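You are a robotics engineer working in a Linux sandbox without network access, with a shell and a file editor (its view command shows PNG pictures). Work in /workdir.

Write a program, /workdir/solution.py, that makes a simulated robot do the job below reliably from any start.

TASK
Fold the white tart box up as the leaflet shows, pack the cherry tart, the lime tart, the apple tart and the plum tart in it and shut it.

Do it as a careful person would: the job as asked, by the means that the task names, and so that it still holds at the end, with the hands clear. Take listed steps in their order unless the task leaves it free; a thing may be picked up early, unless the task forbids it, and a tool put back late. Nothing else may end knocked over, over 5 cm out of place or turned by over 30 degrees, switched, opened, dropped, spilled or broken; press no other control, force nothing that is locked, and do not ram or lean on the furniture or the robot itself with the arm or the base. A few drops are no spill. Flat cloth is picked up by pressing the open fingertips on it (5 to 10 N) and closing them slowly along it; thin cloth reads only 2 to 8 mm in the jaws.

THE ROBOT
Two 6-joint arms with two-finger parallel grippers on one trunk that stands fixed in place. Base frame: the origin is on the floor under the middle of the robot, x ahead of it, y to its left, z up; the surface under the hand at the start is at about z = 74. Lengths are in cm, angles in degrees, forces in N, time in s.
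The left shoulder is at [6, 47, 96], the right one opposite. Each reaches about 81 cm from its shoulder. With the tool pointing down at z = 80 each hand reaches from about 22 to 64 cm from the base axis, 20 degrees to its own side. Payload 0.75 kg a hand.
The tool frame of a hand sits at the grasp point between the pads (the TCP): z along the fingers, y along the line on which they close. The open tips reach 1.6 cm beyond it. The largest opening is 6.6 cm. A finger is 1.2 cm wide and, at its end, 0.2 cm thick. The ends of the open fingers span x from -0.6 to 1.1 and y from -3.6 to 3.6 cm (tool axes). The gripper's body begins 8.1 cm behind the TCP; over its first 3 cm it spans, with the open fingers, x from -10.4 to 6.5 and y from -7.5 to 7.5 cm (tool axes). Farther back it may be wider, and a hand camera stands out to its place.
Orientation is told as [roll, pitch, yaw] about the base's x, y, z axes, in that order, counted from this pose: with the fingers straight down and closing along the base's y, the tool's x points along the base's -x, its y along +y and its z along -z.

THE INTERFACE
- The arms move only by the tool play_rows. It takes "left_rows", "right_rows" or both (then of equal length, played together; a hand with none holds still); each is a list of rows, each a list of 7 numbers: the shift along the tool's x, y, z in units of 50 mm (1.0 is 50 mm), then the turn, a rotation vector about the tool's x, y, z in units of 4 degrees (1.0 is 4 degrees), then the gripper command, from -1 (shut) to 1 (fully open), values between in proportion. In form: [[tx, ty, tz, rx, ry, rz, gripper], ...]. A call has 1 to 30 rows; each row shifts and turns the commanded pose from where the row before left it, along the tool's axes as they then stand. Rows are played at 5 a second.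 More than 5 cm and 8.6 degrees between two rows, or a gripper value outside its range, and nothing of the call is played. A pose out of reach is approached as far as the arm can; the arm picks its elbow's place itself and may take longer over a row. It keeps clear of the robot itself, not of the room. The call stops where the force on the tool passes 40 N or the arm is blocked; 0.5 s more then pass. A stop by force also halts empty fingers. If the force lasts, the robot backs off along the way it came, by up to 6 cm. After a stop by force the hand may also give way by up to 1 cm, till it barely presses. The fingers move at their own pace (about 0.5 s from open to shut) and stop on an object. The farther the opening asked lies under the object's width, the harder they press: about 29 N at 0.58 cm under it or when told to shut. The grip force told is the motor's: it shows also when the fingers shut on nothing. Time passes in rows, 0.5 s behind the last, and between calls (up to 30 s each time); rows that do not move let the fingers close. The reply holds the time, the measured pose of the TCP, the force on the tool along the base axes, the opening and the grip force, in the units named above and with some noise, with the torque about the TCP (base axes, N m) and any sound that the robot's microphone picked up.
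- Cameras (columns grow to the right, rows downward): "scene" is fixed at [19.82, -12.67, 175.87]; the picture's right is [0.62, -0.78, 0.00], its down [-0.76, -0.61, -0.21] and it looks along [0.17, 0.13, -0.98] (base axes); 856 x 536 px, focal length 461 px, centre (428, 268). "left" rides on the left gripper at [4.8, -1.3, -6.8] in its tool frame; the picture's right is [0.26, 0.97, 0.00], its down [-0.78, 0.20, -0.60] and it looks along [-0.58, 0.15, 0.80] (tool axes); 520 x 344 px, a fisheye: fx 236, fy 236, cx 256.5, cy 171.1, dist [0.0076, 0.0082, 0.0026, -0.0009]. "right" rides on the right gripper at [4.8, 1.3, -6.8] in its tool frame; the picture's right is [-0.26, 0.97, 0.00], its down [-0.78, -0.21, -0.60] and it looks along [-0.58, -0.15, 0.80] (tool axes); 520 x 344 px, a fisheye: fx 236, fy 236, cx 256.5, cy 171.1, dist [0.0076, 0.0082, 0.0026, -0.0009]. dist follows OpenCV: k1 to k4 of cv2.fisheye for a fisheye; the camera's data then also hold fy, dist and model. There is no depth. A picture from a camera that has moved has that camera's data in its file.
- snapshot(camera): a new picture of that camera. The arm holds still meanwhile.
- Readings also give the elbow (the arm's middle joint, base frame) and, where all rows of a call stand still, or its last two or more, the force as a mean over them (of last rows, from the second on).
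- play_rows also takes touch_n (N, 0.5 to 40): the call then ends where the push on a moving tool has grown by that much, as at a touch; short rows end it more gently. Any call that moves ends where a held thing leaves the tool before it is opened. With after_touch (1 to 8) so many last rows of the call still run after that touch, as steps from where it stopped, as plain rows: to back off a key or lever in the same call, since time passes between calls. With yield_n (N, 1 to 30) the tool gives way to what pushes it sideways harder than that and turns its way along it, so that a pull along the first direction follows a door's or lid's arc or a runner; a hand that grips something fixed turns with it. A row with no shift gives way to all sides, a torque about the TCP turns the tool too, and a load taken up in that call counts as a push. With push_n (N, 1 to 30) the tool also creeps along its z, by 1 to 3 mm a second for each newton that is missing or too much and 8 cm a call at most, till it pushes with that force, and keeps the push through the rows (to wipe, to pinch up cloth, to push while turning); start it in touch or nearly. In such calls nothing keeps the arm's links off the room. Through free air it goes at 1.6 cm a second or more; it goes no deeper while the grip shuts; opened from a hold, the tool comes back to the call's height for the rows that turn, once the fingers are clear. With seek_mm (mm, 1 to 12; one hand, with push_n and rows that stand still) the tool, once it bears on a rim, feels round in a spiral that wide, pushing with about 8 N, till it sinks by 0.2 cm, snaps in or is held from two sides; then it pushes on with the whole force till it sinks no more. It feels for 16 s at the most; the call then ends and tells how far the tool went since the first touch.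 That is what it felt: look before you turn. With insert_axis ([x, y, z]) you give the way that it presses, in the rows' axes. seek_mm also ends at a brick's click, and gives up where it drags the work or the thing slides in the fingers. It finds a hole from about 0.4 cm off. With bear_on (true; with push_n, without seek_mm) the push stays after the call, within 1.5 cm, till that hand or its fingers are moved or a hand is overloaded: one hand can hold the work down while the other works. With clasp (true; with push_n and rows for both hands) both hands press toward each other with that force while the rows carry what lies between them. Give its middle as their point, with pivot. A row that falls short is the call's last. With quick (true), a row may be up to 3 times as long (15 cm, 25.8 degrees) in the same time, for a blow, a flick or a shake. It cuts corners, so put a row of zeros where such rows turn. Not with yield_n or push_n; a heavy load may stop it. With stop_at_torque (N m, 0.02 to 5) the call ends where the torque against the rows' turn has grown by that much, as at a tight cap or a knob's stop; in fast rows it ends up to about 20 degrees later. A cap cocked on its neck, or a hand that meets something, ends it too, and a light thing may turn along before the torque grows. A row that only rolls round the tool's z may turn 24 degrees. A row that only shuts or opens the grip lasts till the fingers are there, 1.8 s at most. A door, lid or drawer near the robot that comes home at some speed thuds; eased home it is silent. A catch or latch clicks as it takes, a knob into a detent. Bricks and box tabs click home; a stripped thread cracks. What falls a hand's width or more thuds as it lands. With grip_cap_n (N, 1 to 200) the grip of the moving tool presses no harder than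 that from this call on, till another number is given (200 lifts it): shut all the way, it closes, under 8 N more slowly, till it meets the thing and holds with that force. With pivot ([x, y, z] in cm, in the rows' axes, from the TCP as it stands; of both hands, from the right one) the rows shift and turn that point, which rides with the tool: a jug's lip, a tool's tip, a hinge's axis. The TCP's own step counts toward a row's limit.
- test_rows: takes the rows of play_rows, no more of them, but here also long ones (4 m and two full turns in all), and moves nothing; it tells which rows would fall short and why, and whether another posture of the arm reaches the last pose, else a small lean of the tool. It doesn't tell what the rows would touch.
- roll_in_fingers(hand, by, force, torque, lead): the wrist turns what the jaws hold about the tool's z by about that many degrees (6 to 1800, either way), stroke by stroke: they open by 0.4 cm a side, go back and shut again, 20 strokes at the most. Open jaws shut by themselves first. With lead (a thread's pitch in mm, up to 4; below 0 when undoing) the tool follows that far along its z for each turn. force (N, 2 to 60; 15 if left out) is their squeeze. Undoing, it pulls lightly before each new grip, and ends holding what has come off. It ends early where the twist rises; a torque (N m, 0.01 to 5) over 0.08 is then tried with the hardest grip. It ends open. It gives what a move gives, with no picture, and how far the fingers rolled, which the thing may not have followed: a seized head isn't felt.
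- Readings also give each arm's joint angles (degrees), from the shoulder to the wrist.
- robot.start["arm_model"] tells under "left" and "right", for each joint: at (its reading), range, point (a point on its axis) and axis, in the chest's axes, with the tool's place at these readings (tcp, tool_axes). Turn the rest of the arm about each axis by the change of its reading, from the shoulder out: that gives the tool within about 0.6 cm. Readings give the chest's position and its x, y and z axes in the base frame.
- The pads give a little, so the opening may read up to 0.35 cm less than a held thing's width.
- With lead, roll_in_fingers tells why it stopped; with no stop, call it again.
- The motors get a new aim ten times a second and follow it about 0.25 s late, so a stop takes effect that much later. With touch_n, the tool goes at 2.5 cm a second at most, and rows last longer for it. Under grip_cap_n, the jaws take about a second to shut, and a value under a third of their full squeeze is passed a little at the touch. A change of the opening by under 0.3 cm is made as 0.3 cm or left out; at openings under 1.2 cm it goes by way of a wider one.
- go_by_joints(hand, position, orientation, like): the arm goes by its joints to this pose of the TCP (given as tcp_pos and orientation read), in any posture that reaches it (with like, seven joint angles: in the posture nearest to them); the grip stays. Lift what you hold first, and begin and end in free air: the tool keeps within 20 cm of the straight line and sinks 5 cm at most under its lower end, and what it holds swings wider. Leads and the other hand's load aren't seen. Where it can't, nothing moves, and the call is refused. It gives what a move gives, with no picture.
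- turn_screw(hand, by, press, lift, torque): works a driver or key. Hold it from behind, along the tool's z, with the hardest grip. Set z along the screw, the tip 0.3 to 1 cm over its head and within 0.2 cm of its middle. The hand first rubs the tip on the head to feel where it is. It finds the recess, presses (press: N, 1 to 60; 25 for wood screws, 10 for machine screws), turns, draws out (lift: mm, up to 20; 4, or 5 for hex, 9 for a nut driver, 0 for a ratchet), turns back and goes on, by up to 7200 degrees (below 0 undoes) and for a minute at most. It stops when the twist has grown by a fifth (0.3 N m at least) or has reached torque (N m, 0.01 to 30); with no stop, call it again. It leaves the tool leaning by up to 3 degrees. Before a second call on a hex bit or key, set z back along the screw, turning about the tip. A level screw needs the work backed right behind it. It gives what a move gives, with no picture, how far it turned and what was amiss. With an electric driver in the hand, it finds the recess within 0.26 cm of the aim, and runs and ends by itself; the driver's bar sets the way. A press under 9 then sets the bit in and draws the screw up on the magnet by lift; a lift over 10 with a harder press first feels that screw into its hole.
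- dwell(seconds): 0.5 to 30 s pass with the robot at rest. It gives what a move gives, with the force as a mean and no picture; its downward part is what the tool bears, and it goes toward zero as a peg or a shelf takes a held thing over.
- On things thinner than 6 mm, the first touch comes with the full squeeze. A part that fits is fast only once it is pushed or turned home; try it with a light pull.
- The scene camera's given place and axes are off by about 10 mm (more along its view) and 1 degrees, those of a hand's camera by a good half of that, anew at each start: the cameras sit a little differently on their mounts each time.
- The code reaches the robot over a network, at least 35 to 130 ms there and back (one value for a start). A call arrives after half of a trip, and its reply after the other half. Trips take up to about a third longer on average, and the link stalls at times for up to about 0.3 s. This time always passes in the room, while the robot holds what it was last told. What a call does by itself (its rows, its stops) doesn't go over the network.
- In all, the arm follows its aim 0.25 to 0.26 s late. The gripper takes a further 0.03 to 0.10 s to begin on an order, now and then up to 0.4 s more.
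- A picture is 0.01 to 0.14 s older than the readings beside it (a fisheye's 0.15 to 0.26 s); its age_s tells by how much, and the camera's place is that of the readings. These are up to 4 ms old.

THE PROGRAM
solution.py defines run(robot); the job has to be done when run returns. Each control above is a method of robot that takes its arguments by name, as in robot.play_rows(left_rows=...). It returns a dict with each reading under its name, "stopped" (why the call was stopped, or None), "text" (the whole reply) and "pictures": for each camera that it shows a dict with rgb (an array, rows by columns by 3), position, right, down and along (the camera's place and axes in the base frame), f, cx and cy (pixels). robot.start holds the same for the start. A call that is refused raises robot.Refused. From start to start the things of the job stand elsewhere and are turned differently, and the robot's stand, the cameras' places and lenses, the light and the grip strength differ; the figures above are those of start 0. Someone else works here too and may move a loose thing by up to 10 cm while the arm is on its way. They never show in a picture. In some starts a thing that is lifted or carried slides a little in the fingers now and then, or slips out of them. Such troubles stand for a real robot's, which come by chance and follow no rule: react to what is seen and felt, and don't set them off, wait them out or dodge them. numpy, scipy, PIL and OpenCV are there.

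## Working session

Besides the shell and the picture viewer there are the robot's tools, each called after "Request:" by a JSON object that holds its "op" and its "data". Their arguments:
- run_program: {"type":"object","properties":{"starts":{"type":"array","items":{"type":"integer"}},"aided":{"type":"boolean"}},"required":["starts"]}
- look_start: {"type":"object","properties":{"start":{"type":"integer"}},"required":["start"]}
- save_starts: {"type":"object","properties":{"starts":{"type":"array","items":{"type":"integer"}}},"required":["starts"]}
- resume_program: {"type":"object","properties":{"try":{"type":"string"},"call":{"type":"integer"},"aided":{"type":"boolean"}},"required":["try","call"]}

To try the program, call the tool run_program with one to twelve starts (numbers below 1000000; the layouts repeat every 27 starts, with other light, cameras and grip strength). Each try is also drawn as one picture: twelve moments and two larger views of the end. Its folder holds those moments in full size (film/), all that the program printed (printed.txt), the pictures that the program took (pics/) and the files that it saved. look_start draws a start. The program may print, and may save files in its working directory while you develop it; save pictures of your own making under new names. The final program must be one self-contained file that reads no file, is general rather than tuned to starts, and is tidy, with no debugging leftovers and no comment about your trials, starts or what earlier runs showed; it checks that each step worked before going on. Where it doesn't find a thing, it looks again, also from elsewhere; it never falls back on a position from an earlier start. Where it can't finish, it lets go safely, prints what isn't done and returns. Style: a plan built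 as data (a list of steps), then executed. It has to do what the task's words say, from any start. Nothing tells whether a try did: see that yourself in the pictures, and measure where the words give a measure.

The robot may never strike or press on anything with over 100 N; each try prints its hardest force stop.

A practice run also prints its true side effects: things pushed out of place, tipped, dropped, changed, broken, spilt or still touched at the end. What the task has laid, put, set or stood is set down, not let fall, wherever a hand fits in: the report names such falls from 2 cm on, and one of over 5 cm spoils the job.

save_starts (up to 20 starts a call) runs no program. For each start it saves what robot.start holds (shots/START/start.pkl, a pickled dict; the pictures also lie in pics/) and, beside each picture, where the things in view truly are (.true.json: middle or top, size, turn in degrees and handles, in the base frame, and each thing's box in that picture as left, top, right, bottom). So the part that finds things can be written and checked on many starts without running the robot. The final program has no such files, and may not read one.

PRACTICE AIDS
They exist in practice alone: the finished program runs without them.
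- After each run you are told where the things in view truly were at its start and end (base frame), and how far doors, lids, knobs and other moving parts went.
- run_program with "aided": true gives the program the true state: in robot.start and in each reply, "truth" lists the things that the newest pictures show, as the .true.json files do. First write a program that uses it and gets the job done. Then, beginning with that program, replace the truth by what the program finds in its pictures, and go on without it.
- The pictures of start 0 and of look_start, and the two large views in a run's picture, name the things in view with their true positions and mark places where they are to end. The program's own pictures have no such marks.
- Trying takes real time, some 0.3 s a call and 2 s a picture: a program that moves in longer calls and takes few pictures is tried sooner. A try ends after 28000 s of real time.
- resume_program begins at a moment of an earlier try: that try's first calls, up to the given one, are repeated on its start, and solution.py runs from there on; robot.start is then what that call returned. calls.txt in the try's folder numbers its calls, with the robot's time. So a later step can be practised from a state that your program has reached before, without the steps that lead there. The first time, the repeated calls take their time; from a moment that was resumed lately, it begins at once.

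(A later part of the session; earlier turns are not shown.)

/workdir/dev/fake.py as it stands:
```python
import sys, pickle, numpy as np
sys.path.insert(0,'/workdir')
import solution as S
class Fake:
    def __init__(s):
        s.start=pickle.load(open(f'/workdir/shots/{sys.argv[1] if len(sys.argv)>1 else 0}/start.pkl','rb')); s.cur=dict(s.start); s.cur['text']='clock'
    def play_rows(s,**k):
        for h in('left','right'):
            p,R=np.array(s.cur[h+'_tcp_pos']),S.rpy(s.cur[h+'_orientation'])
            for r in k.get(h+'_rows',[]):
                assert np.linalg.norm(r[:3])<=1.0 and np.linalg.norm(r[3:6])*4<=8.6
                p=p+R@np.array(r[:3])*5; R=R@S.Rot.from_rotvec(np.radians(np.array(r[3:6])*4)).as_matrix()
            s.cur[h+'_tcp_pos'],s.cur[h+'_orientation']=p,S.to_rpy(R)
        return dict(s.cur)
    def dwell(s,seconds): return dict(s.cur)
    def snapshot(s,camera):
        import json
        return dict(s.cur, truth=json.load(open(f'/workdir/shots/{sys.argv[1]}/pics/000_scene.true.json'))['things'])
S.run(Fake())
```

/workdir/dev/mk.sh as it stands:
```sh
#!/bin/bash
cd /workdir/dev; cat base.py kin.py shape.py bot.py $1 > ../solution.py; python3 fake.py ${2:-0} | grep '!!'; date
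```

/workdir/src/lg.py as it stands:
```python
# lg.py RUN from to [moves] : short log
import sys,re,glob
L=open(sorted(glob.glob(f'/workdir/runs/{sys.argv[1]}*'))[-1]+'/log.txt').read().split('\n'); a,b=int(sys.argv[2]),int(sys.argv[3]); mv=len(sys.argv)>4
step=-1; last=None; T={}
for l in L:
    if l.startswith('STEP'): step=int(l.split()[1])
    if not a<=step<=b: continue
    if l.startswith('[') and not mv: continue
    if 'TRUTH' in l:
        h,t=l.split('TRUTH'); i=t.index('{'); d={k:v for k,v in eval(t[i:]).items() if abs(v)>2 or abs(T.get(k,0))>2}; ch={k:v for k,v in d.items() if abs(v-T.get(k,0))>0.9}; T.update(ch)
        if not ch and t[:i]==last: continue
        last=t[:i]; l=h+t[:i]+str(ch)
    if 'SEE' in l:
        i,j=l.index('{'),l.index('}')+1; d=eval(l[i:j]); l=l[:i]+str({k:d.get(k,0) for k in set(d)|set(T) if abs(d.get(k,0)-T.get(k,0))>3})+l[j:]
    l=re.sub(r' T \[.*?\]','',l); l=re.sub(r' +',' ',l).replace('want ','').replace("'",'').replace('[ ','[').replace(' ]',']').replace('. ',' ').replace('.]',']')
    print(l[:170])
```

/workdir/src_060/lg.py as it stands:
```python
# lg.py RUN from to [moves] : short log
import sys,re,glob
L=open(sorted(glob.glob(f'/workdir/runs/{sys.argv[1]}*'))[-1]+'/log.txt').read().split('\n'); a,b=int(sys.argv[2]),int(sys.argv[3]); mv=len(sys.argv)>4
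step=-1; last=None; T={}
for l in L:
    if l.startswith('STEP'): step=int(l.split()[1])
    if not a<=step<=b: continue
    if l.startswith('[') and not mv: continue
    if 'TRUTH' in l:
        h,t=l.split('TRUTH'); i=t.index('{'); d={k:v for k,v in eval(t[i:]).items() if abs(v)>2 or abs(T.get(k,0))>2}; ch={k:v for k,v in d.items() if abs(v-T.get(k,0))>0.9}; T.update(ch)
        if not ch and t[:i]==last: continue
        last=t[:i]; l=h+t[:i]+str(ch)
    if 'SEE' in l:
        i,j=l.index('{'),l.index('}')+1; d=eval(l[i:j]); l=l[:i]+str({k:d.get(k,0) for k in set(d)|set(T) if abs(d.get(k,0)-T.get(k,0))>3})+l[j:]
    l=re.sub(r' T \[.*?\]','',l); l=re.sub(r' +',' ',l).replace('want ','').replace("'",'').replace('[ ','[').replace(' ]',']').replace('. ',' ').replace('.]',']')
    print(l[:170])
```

```bash
cd /workdir/src && python3 fake.py 5 | grep -v TRUTH | sed -n '/STEP 5/,/STEP 6/p' | cut -c1-110; python3 lg.py 060_start24 7 7 1 | cut -c1-150 | head -50
```

```text
STEP 5 after call 45 t=107 crease_panel ['side+', 25, 147, 1, 5.6, 3.5]
[47] t=115 l want [-3.55  6.05 12.1 ] off [ 0.07 -0.44  1.57] r [-1.6 -1.2  0.1] F [-1. -2. -0.] T [-0.02 -0.0
[48] t=117 l want [ 2.45  6.05 12.1 ] off [ 0.55 -0.31  1.18] r [-1.2 -1.1 -0.1] F [-1. -2. -0.] T [-0.02 -0.0
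   stroke 1 9 44 10 0.4
   !!EASE 49 left [-0.1  3. ] [ -36.04   77.     19.4   -10.87   83.23 -125.26]
[49] t=120 l want [12.76  5.6   0.  ] off [-1.85 -1.52  0.32] r [-0.4  1.4 -1.8] F [-1. -2. -0.] T [-0.02 -0.0
[50] t=124 l want [4.35 5.6  0.3 ] off [-1.14  0.41 -1.09] r [ 2.   0.8 -1.3] F [-1. -2. -0.] T [-0.02 -0.03  
   !!EASE 51 left [-1.2  5. ] [ -48.86   53.23   79.4    44.46   24.83 -173.47]
[51] t=126 l want [4.35 5.6  0.3 ] off [-2.05  0.79 -2.51] r [1.3 3.3 0.4] F [-1. -2. -0.] T [-0.02 -0.03  0.0
   !!EASE 52 left [-1.  3.] [-50.39  51.01  82.51  58.45  25.17 173.11]
[52] t=128 l want [4.35 5.6  8.  ] off [ 0.69 -0.38  1.22] r [-1.2 -1.3 -0.1] F [-1. -2. -0.] T [-0.02 -0.03  
[53] t=130 l want [-3.55  6.05 12.1 ] off [ 0.03 -0.39  1.56] r [-1.4 -1.   0.1] F [-1. -2. -0.] T [-0.02 -0.0
[54] t=131 l want [ 2.45  6.05 12.1 ] off [ 0.55 -0.31  1.18] r [-1.2 -1.1 -0.1] F [-1. -2. -0.] T [-0.02 -0.0
STEP 6 after call 54 t=131 crease_panel ['flap', 10, 100, -1, 0, 2]
STEP 7 after call 237 t=363 fold_ears [-1]
[238] t=365 l [-2 11 13] off [0.26 0.11 0.08] r [0 0 0.1] F [1 0 2] w 6.44 gf 0.0
[238] t=365 r [-2 -10.34 14.74] off [-0.05 0.29 -0.25] r [-0.1 0 0.7] F [6 7 -1] w 6.55 gf 0.0
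 [239] left ([38.9, 0.8, 74.1], 1.0, 0) {inner: 31.2, side-: 85.1, front ear+: 93.8, front ear-: 92.6, back ear+: -4.3, back ear-: -23.4}
 SEE [39.13 1.64 1.1] {side+: 83.6} 0.9
[241] t=368 r [-12.75 -32.4 21.6] off [0.2 0.09 0.03] r [0.1 -0.4 0.4] F [3 3 0] w 6.55 gf 0.1
[242] t=372 l [0 5 2] off [-0.11 0.25 0.06] r [0.2 0.2 -0.2] F [-1 0 3] w 0.94 gf 0.1
[243] t=373 l [0 5 0.3] off [-0.21 0.41 -0.06] r [0.4 0.2 -0.8] F [-4 4 18] w 0.83 gf 0.0
[244] t=378 r [11.8 -13.28 9.26] off [0.03 0.22 -0.08] r [0.1 -0.2 0.3] F [-7 -3 2] w 0.58 gf 0.2
[245] t=382 r [4.6 -5 2.2] off [-0.29 0.57 0.14] r [0.6 -0 0.2] F [-7 -7 2] w 5.18 gf 0.3
 [246] left ([39.0, 0.8, 74.1], 1.0, 0) {side+: 81.8, back ear+: 135.4}
[247] t=385 r [7.8 -3.2 1.8] off [-0.32 0.5 -0.04] r [-0.1 0.2 0.7] F [-6 -5 3] w 1.07 gf 14.3
 [248] left ([39.0, 0.8, 74.1], 1.0, 0) {side+: 85.2, back ear+: 172.0}
[249] t=389 r [2.5 -7 10] off [-0.22 0.13 -0.63] r [-0.2 0.5 0.5] F [-3 -3 -2] w 6.44 gf 0.1
[250] t=391 r [-13.62 -12.93 9.26] off [-0.11 0 -0.17] r [-0.3 -0.1 0.4] F [4 4 -2] w 0.86 gf 0.2
 !! ["right hand out of reach, approached as far as the arm can: row 4 (row 4: the arm would meet the robots body; short by 1.0 cm and 1.0 degrees)"]
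[251] t=392 r [-4.6 -5 2.2] off [-6.73 -6.98 1.35] r [19.7 0.4 0.5] F [-1 -2 3] w 0.55 gf 0.0
 RETRY a pose is out of reach
[252] t=397 l [0.33 7.17 13] off [-0.37 0.74 -2.5] r [2.9 1.5 0.2] F [-0 -0 -3] w 2.03 gf 0.0
[254] t=401 r [-13.88 -15.54 13] off [0.06 -0.06 -0.02] r [-0.1 0 -0.3] F [-0 -1 -4] w 1.75 gf 0.0
[256] t=407 l [-2 10.34 14.74] off [0.07 -0.01 -0.05] r [0.1 0 -0.1] F [0 -1 -2] w 6.6 gf 0.0
[256] t=407 r [-2 -10.34 14.74] off [-0.01 -0.07 0.12] r [-0.2 0.1 0.2] F [-4 -5 -1] w 6.59 gf 0.1
 [257] left ([38.3, 2.9, 74.1], 1.0, 0) {back ear+: 92.4}
 SEE [38.54 3.68 1.4] {} 0.9
[259] t=410 r [-12.38 -34.39 21.6] off [-0.19 -0.11 0.19] r [0.1 -0.5 0.1] F [3 3 1] w 6.59 gf 0.1
[260] t=414 l [-0 5 2] off [0.04 0.07 0] r [0.1 -0.2 -0] F [1 -1 2] w 1.0 gf 0.0
[261] t=416 l [-0 5 0.3] off [-0.1 0.28 -0.04] r [0.5 -0 -0.6] F [-2 3 19] w 0.94 gf 0.0
[262] t=421 r [-13.63 -12.94 9.26] off [-0.06 -0.09 -0.15] r [-0.4 0.3 -0.2] F [-1 -1 2] w 0.64 gf 0.1
 !!EASE 263 right [-0 3] [51.5 37.21 117.32 105.71 25.36 40.08]
 !! ["right hand out of reach, approached as far as the arm can: row 4 (row 4: the arm would meet the robots body; short by 0.8 cm and 1.0 degrees)"]
[263] t=422 r [-4.6 -5 2.2] off [-6.61 -6.92 1.46] r [19.8 0.2 0.2] F [-0 -1 2] w 0.64 gf 0.0
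 RETRY a pose is out of reach
[264] t=426 l [0.37 7.16 13] off [-0.45 0.57 -2.29] r [2.6 1.6 -0.4] F [0 -0 -4] w 2.1 gf 0.0
 !! ["right hand out of reach, approached as far as the arm can: row 1 (row 1: the arm would meet the robots body; short by 0.3 cm and 0.0 degrees)"]
[266] t=428 r [-13.78 -15.48 13] off [-0.04 2.53 -8.15] r [-0 0.1 -0] F [-1 -1 2] w 1.84 gf 0.1
[267] t=432 r [-13.79 -15.51 13] off [-0.03 -0.07 -0.1] r [-0.1 0.1 0.1] F [-1 -0 -4] w 3.04 gf 0.0
[269] t=439 l [-0 11 2.8] off [0.44 -0.25 0.68] r [-1 -0.7 0.3] F [0 -1 2] w 3.0 gf 0.2
[269] t=439 r [0 -19 2.8] off [0.28 0.01 0.1] r [-0 -0.5 0.2] F [1 1 2] w 3.04 gf 0.1
[271] t=446 l [1.27 9.18 11] off [-0.01 0.09 -0.15] r [0.3 0.1 -0.3] F [1 0 -3] w 3.0 gf 0.0
[271] t=446 r [0.49 -20.81 11] off [0.18 -0.26 -0.19] r [-0.1 -0.2 0.2] F [-1 -0 -4] w 3.04 gf 0.0
 [272] left ([38.6, 2.8, 74.2], 1.0, 0) {side+: 82.8, front ear-: 91.0}
 SEE [38.82 3.58 1.42] {} 0.91
[274] t=448 l [-0 11 2.8] off [0.01 0.05 -0] r [0 0 -0.1] F [-1 -0 2] w 3.0 gf 0.1
[274] t=448 r [0 -19 2.8] off [0.05 0.18 0.21] r [-0.1 -0.3 -0.1] F [1 1 2] w 3.04 gf 0.1
[275] t=454 l [0.98 9.29 11] off [-0 0.17 0.13] r [-0 -0.1 -0.2] F [3 -3 -3] w 3.0 gf 0.0
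[275] t=454 r [0.18 -20.7 11] off [0.22 0.02 -0.12] r [-0.1 -0 0.3] F [0 -1 -4] w 3.04 gf 0.0
 [276] left ([39.5, 1.0, 74.2], 0.0, 0) {}
 SEE [39.73 1.8 -0.13] {} 0.91
[278] t=456 l [-2 10.34 14.74] off [-0.07 0.13 -0.06] r [0.3 0.2 -0] F [5 -5 -1] w 6.6 gf 0.0
[278] t=456 r [-2 -11 13] off [-0.15 -0.01 0.17] r [0 -0 0.3] F [1 1 2] w 6.6 gf 0.0
```

```bash
cd /workdir/src; wc -l *.py; cat x11.py; cat x3.py; cat mk.sh
```

```text
   240 a_geo.py
   239 b_arm.py
   220 c_see.py
    99 c_tart.py
   203 d_job.py
   213 e_ops.py
   101 f_roll.py
    45 fake.py
   248 g_pack.py
   148 h_lid.py
    16 lg.py
    23 sk.py
     9 sn.py
    21 st.py
    10 t10.py
    13 t11.py
    22 t12.py
    15 t13.py
    27 t14.py
    10 t15.py
    24 t16.py
    14 t17.py
    12 t18.py
    29 t19.py
    15 t20.py
    11 t21.py
    14 t22.py
    23 t23.py
    25 t24.py
    29 t25.py
    13 t26.py
    20 t27.py
    22 t28.py
     7 t29.py
    23 t30.py
     8 t31.py
    12 t32.py
    10 t33.py
    12 t34.py
    18 t35.py
    11 t36.py
    18 t37.py
    28 t5.py
    19 t6.py
    18 t7.py
    24 t8.py
    20 t9.py
    61 util.py
    16 x1.py
     6 x10.py
     4 x11.py
     2 x2.py
     5 x3.py
    16 x4.py
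    28 x5.py
     6 x6.py
     3 x7.py
    15 x8.py
    51 x9.py
    94 z_dev.py
  2708 total
SQUEEZE = (7, 10)[start_no() % 2]
PLAN = [(find_box,), (scout,), (make_room,), (crease_panel, 'side-', 10, 147, 1, 6, 3.5), (crease_panel, 'inner', 10, 90, 1, 0, 3), (crease_panel, 'side+', 25, 147, 1, 5.6, 3.5),
        (crease_panel, 'flap', 10, 100, -1, 0, 2), (crease_panel, 'wing+', 10, 160, -1, -21, 2), (crease_panel, 'wing-', 10, 160, -1, -21, 2)]
def run(robot): dev_run(robot, PLAN)
PLAN = [(find_box,), (scout,), (make_room,), (crease_panel, 'side-', 80, 147, 1, 6, 3.5), (crease_panel, 'inner', 22, 90, 1, 0, 3), (crease_panel, 'side+', 80, 147, 1, 6.3, 3.5),
        (fold_ears, 1), (fold_ears, -1), (roll_front,), (review,), *((pack, name) for name in TARTS), (review,),
        (crease_panel, 'flap', 45, 100, -1, 0, 2), (crease_panel, 'wing+', 86, 160, -1, -21, 2), (crease_panel, 'wing-', 86, 160, -1, -21, 2), (review,), (shut_lid,), (wait,)]
RESUME = None
def run(robot): dev_run(robot, PLAN, resume=RESUME)
#!/bin/bash
# mk.sh EXP START : library + harness + experiment -> solution.py, then a dry run
cd /workdir/src; cat [a-y]_*.py z_dev.py $1 | grep -v '# dev$' > ../solution.py; [ -n "$2" ] && python3 fake.py $2 | grep -e '!!' -e Error; date
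```

```bash
cd /workdir/src; cat e_ops.py
```

```text
from d_job import *  # dev


# ---------------------------------------------------------------- folding a panel that lies on the table

PINCH_FROM = 30
PRESS, HARD, SQUEEZE = 17, 20, 9    # N
LENGTH = {'side': 5.15, 'wing': 4.43, 'flap': 4.2, 'inner': 5.0}


class Crease:
    """Poses of a hand whose jaws close across a crease, with the inner finger on the panel that stays down."""

    def __init__(self, box, name, station, finger, lean=0):
        _, at, way, _ = PANELS[name]
        self.out = box.R @ [*way, 0]
        self.axis = np.cross(self.out, Z)
        self.origin = box.point(*np.where(way, at, station))
        self.level = tool(sin(lean) * self.axis - cos(lean) * Z, -finger * self.out)
        self.finger = finger

    def pose(self, inside, z, tilt, width, press=0.0, inward=0.0, command=None, share=0.0, rows=1):
        """The inner fingertip is `inside` the crease at height z, and the outer one is raised by `tilt` degrees."""
        R = rot(self.axis, tilt) @ self.level
        tip = fingertip(self.level, self.finger, width)
        point = self.origin - inside * self.out + z * Z
        across = np.array([0, -self.finger * width * share, 0])
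        return Pose(point + R @ across, R, tip + across, width if command is None else command,
                    -press * Z - inward * self.out, rows)


def meet_edge(job, side, crease, inside):
    """Slide the outer fingertip over the table till it nudges a low panel's edge; the crease moves with it."""
    tilt, press = -6, 7
    z = -WIDE * sin(tilt)
    way = [crease.pose(inside + along, z + above, tilt, WIDE, down, drag, share=1, rows=rows)
           for along, above, down, drag, rows in ((-1, 4, 0, 0, 1), (-1, 0.4, 0, 0, 2), (-1, 0, press, 0, 2),
                                                  (-0.7, 0, press, 0.7 * press, 2), (0.5, 0, press, 0.7 * press, 3))]
    job.arms.go({side: way}, rest=1)
    p, R = job.arms[side].true_pose()
    crease.origin += crease.out * ((p - way[-1].p + (R - way[-1].R) @ way[-1].tip) @ crease.out - 0.5)


def stroke(job, side, crease, length, angle, wanted, tilt):
    """Fold a panel from where it rests toward the angle wanted.

    The inner finger pins the box down. The outer one takes the panel's edge along as the hand tips over,
    and, once the panel stands high enough not to slip off, draws it in.
    """
    span, height = length * cos(angle) + CARD / 2 * sin(angle), length * sin(angle)
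    low, pinch = height < 1, angle > PINCH_FROM and wanted > 130
    inside = min(WIDE - span - (0 if low else 0.6), length + 0.2)
    under = 1.2 if low else 0.8

    def width(tilt):
        return inside * cos(tilt) + np.sqrt(max(length ** 2 - (height + inside * sin(tilt)) ** 2, 0))

    def at(tilt, width, press, command=None, rows=1):
        return crease.pose(inside, CARD, tilt, width, press, 2, command, rows=rows)

    while not pinch and tilt > 5 and tilt + np.degrees(np.arcsin(min((height + inside * sin(tilt)) / length, 1))) > wanted:
        tilt -= 1
    if low:    # the jaws tighten by steps while the outer fingertip comes off the table
        meet_edge(job, side, crease, inside)
        way = [at(-3.2, WIDE, PRESS, rows=4)] + [at(level, WIDE, PRESS, WIDE - under * share, rows=4)
                                                 for level, share in ((-2.4, 1 / 3), (-1.2, 2 / 3), (0, 1))]
    else:
        job.arms.go({side: [crease.pose(inside, height + 4, -1, WIDE), crease.pose(inside, CARD + 0.4, -1, WIDE, rows=2),
                            crease.pose(inside, CARD, -1, WIDE, PRESS, rows=3)]})
        way = [at(-1, inside + span, PRESS, inside + span - under, rows=5)]
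    if low: job.arms.go({side: way}, grip_cap_n=SQUEEZE); way = []  # log
    job.arms.go({side: way + [at(t, width(t), PRESS, width(t) - under) for t in tilt * np.array([0.22, 0.6, 1])]},
                grip_cap_n=SQUEEZE)
    job.view(OTHER[side])  # log
    closed = width(tilt)
    if pinch:
        folded = min(wanted, 90 + tilt + np.degrees(np.arcsin(min(inside * cos(tilt) / length, 1))))
        closed = min((inside * sin(folded) + CARD) / sin(folded - tilt), closed - under)
        press, rows = (HARD, 10) if folded > 135 else (10, 2)
        way = [at(tilt, w, force) for w, force in np.linspace((width(tilt) - under, 10), (closed, press), 6)]
        job.arms.go({side: way + [at(tilt, closed, press, closed - 0.4, rows)]}, grip_cap_n=30)
        job.view(OTHER[side])  # log
    way = [crease.pose(inside, CARD, tilt, w, 5) for w in np.linspace(closed, WIDE, int((WIDE - closed) / 0.6) + 3)]
    job.arms.go({side: way + [crease.pose(inside, 3, tilt * 0.7, WIDE), crease.pose(inside, 8, tilt * 0.3, WIDE)]})


def crease_panel(job, name, rest, peak, end, station, bench):
    """Fold a panel up from the table, stroke by stroke, until it stays at the angle `rest`."""
    side, length, bench = job.hand(end), LENGTH[name.strip('+-')], job.bench(bench, whole=name.endswith('-'))
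    walls = [other for other in standing(job.box) if name not in carried_by(other)]
    ears = [other for other in CREASES if PANELS[other][0] == name and 'ear' in other]

    def merit(finger, lean=0, tilt=40, insides=(1, 4)):
        crease = Crease(job.box, name, station, finger, lean)
        least = 1.5
        for pose in [crease.pose(insides[0], CARD, -3, WIDE), crease.pose(insides[0], CARD, tilt, 5),
                     crease.pose(insides[0], CARD, tilt, WIDE), crease.pose(insides[1], CARD, tilt, 1.5)]:
            middles, radii = hand_spheres(pose.p, pose.R, pose.width)
            room = (job.box.distance(middles, walls) - radii).min() + 0.7
            least = min(least, ease(side, pose.p, pose.R), room)
        facing_box = np.sign(crease.level[:, 0] @ (crease.origin - job.box.point(0, -5)))
        return least + min(least, 0) * 3 + 0.3 * facing_box - abs(lean) / 20 + tilt / 12

    def inspect():
        job.park(OTHER[side])
        crease, views, angle = Crease(job.box, name, station, finger), [], job.box.fold[name]
        outside, far_inside, over = (crease.pose(inside, 10.5, 0, WIDE) for inside in (-2, 15, 9))
        for pose in (outside if ease(side, outside.p, outside.R) > 0.3 else far_inside, over):
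            job.travel(**{side: pose})
            views.append(job.view(side))
        job.look(views + [job.view(OTHER[side])],
                 [sweep(name, 0, 108, 3)] + [sweep(ear, -40, 9, 8) for ear in ears if angle > PINCH_FROM])
        return job.box.fold[name]

    drag_box(job, bench)
    finger = max((1, -1), key=merit)
    angle = inspect()
    for _ in range(14):
        if angle > rest:
            return
        if not job.box.near(bench, 2.2):
            drag_box(job, bench)
            angle = inspect()
        inside = min(WIDE - 0.6 - length * cos(angle), length)
        choices = [(lean, tilt) for lean in (-18, -9, 0, 9, 18) for tilt in (32, 36, 40, 44)]
        lean, tilt = max(choices, key=lambda choice: merit(finger, *choice, (inside, inside))
                         - abs(choice[0]) / 15 * (angle < 10))
        log('   stroke', finger, lean, tilt, SQUEEZE, round(merit(finger, lean, tilt, (inside, inside)) - tilt / 12, 1))  # log
        stroke(job, side, Crease(job.box, name, station, finger, lean), length, angle, peak, tilt)
        peak += 3 * (angle > PINCH_FROM + 25)
        angle = inspect()
    if angle <= rest:
        raise Failed(f'the {name} would not fold')


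# ---------------------------------------------------------------- moving and holding the box

def drag_box(job, bench, slack=1):
    """Slide the box under the fingertips of both hands to this place."""
    press, friction = 8, 0.45
    spots = {1: (7.85, WALL) if job.box.fold['front'] > 80 else (11, CARD), -1: (-19, CARD)}
    for more in (0, 0, 0.5, 1):
        box = job.box
        if box.near(bench, slack + more):
            return

        def pressing(end, share, above, down=0.0, along=0.0):
            u, (v, z) = np.clip(42 - box.x, -3, 0), spots[end]
            moved = box.toward(bench, 1.07 * share)
            way = moved.R.T @ unit(bench.point(u, v) - box.point(u, v))
            return Stance(moved, -90 * end).at(u, v, z + above, 3, push=along * way - down * Z, rows=2)

        job.travel(**{job.hand(end): pressing(end, 0, 2.5) for end in spots})
        job.arms.go({job.hand(end): [pressing(end, 0, 0.3), pressing(end, 0, 0, press)]
                     + [pressing(end, share, 0, press, friction * press) for share in np.linspace(0, 1, 6)]
                     + [pressing(end, 1, 0, press, friction * press), pressing(end, 1, 0, press),
                        pressing(end, 1, 0.5), pressing(end, 1, 11 - spots[end][1])] for end in spots}, rest=2)
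        job.box = box.toward(bench, 1)
        job.look([job.view(side) for side in SIGN])
    if not job.box.near(bench, slack + 1.2):
        raise Failed('the box would not slide into reach')


def hold(job, end, v=5.0, lean=25, press=13):
    """Pin the box's floor down with the hand from that end."""
    stance, side = Stance(job.box, 0, -90 * end, lean), job.hand(end)

    def at(z, down=0.0):
        return stance.at(0, v * end, z, 1, (0, end, 0), -down * Z, rows=2)

    job.travel(**{side: at(2)})
    job.arms.go({side: [at(CARD + 0.3), at(CARD, press)]})


def fold_ear(job, end, sign):
    """Sweep an ear round with one fingertip, low down, and pinch it onto its side wall so that it stays in."""
    name = f"{'front' if end > 0 else 'back'} ear{'+' if sign > 0 else '-'}"
    side = job.hand(end)
    mirror = np.array([sign, end, 1])
    wall = 8.15 + 5 * cos(job.box.fold['side' + name[-1]])

    def finger(u, v, z, lean, width=WIDE, push=(0, 0, 0), **more):
        stance = Stance(job.box, 90 * end, -90 * end, lean)
        return stance.at(*mirror * [u, v, z], width, (-sign, 0, 0), mirror * push, **more)

    bent = max(-job.box.fold[name], 0)
    start = wall + 2.4 + 5.9 * sin(bent), 7.8 + 4.5 * cos(bent)
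    job.travel(**{side: finger(*start, 8, 40, 0.6)})
    job.arms.go({side: [finger(*start, 1.4, 40, 0.6), finger(8.2, 12.3, 1.4, 40, 1.5), finger(5.3, 11.0, 1.9, 40),
                        finger(4.2, 9.3, 2.3, 33), finger(4.0, 7.2, 2.3, 25, 6, (0, -1, 0)),
                        finger(4.6, 5.0, 2.2, 20, 5.2, (0, -1, 0))]}, step=1.5)
    job.view(job.hand(-end))  # log
    job.arms.go({side: [finger(5.5, 3.9, 2.0, 18, 4.1), finger(6.4, 3.4, 1.8, 18, 3), finger(7.2, 3.2, 1.8, 18, 2),
                        finger(7.8, 3.2, 1.8, 18, 1.2), finger(7.8, 3.2, 1.8, 18, 1.2, command=0.3, rows=3)]}, grip_cap_n=16)
    job.view(job.hand(-end))  # log
    job.arms.go({side: [finger(6.4, 3.2, 1.8, 18, 2.1, rows=2), finger(4.8, 3.6, 2.2, 18, 3.6, rows=2), finger(3.6, 5, 2.8, 18, 4.7, rows=2),
                        finger(1.8, 6, 3.3, 18, 6.4, rows=3), finger(1.8, 6, 3.3, 18, 6.4), finger(2.2, 6.5, 5, 18), finger(2.5, 7, 10, 10)]}, step=2, rest=2)


def fold_ears(job, end):
    """Turn in both ears at one end of the box."""
    names = {sign: f"{'front' if end > 0 else 'back'} ear{'+' if sign > 0 else '-'}" for sign in (1, -1)}
    drag_box(job, job.bench())
    for _ in range(3):
        job.survey([sweep(name, -48, 116, 4) for name in names.values()])
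        todo = [sign for sign, name in names.items() if job.box.fold[name] < (60 if end > 0 else 82)]
        if not todo:
            return
        job.park(job.hand(end))
        hold(job, -end)
        for sign in todo:
            fold_ear(job, end, sign)
    raise Failed('the ears would not stay in')
```

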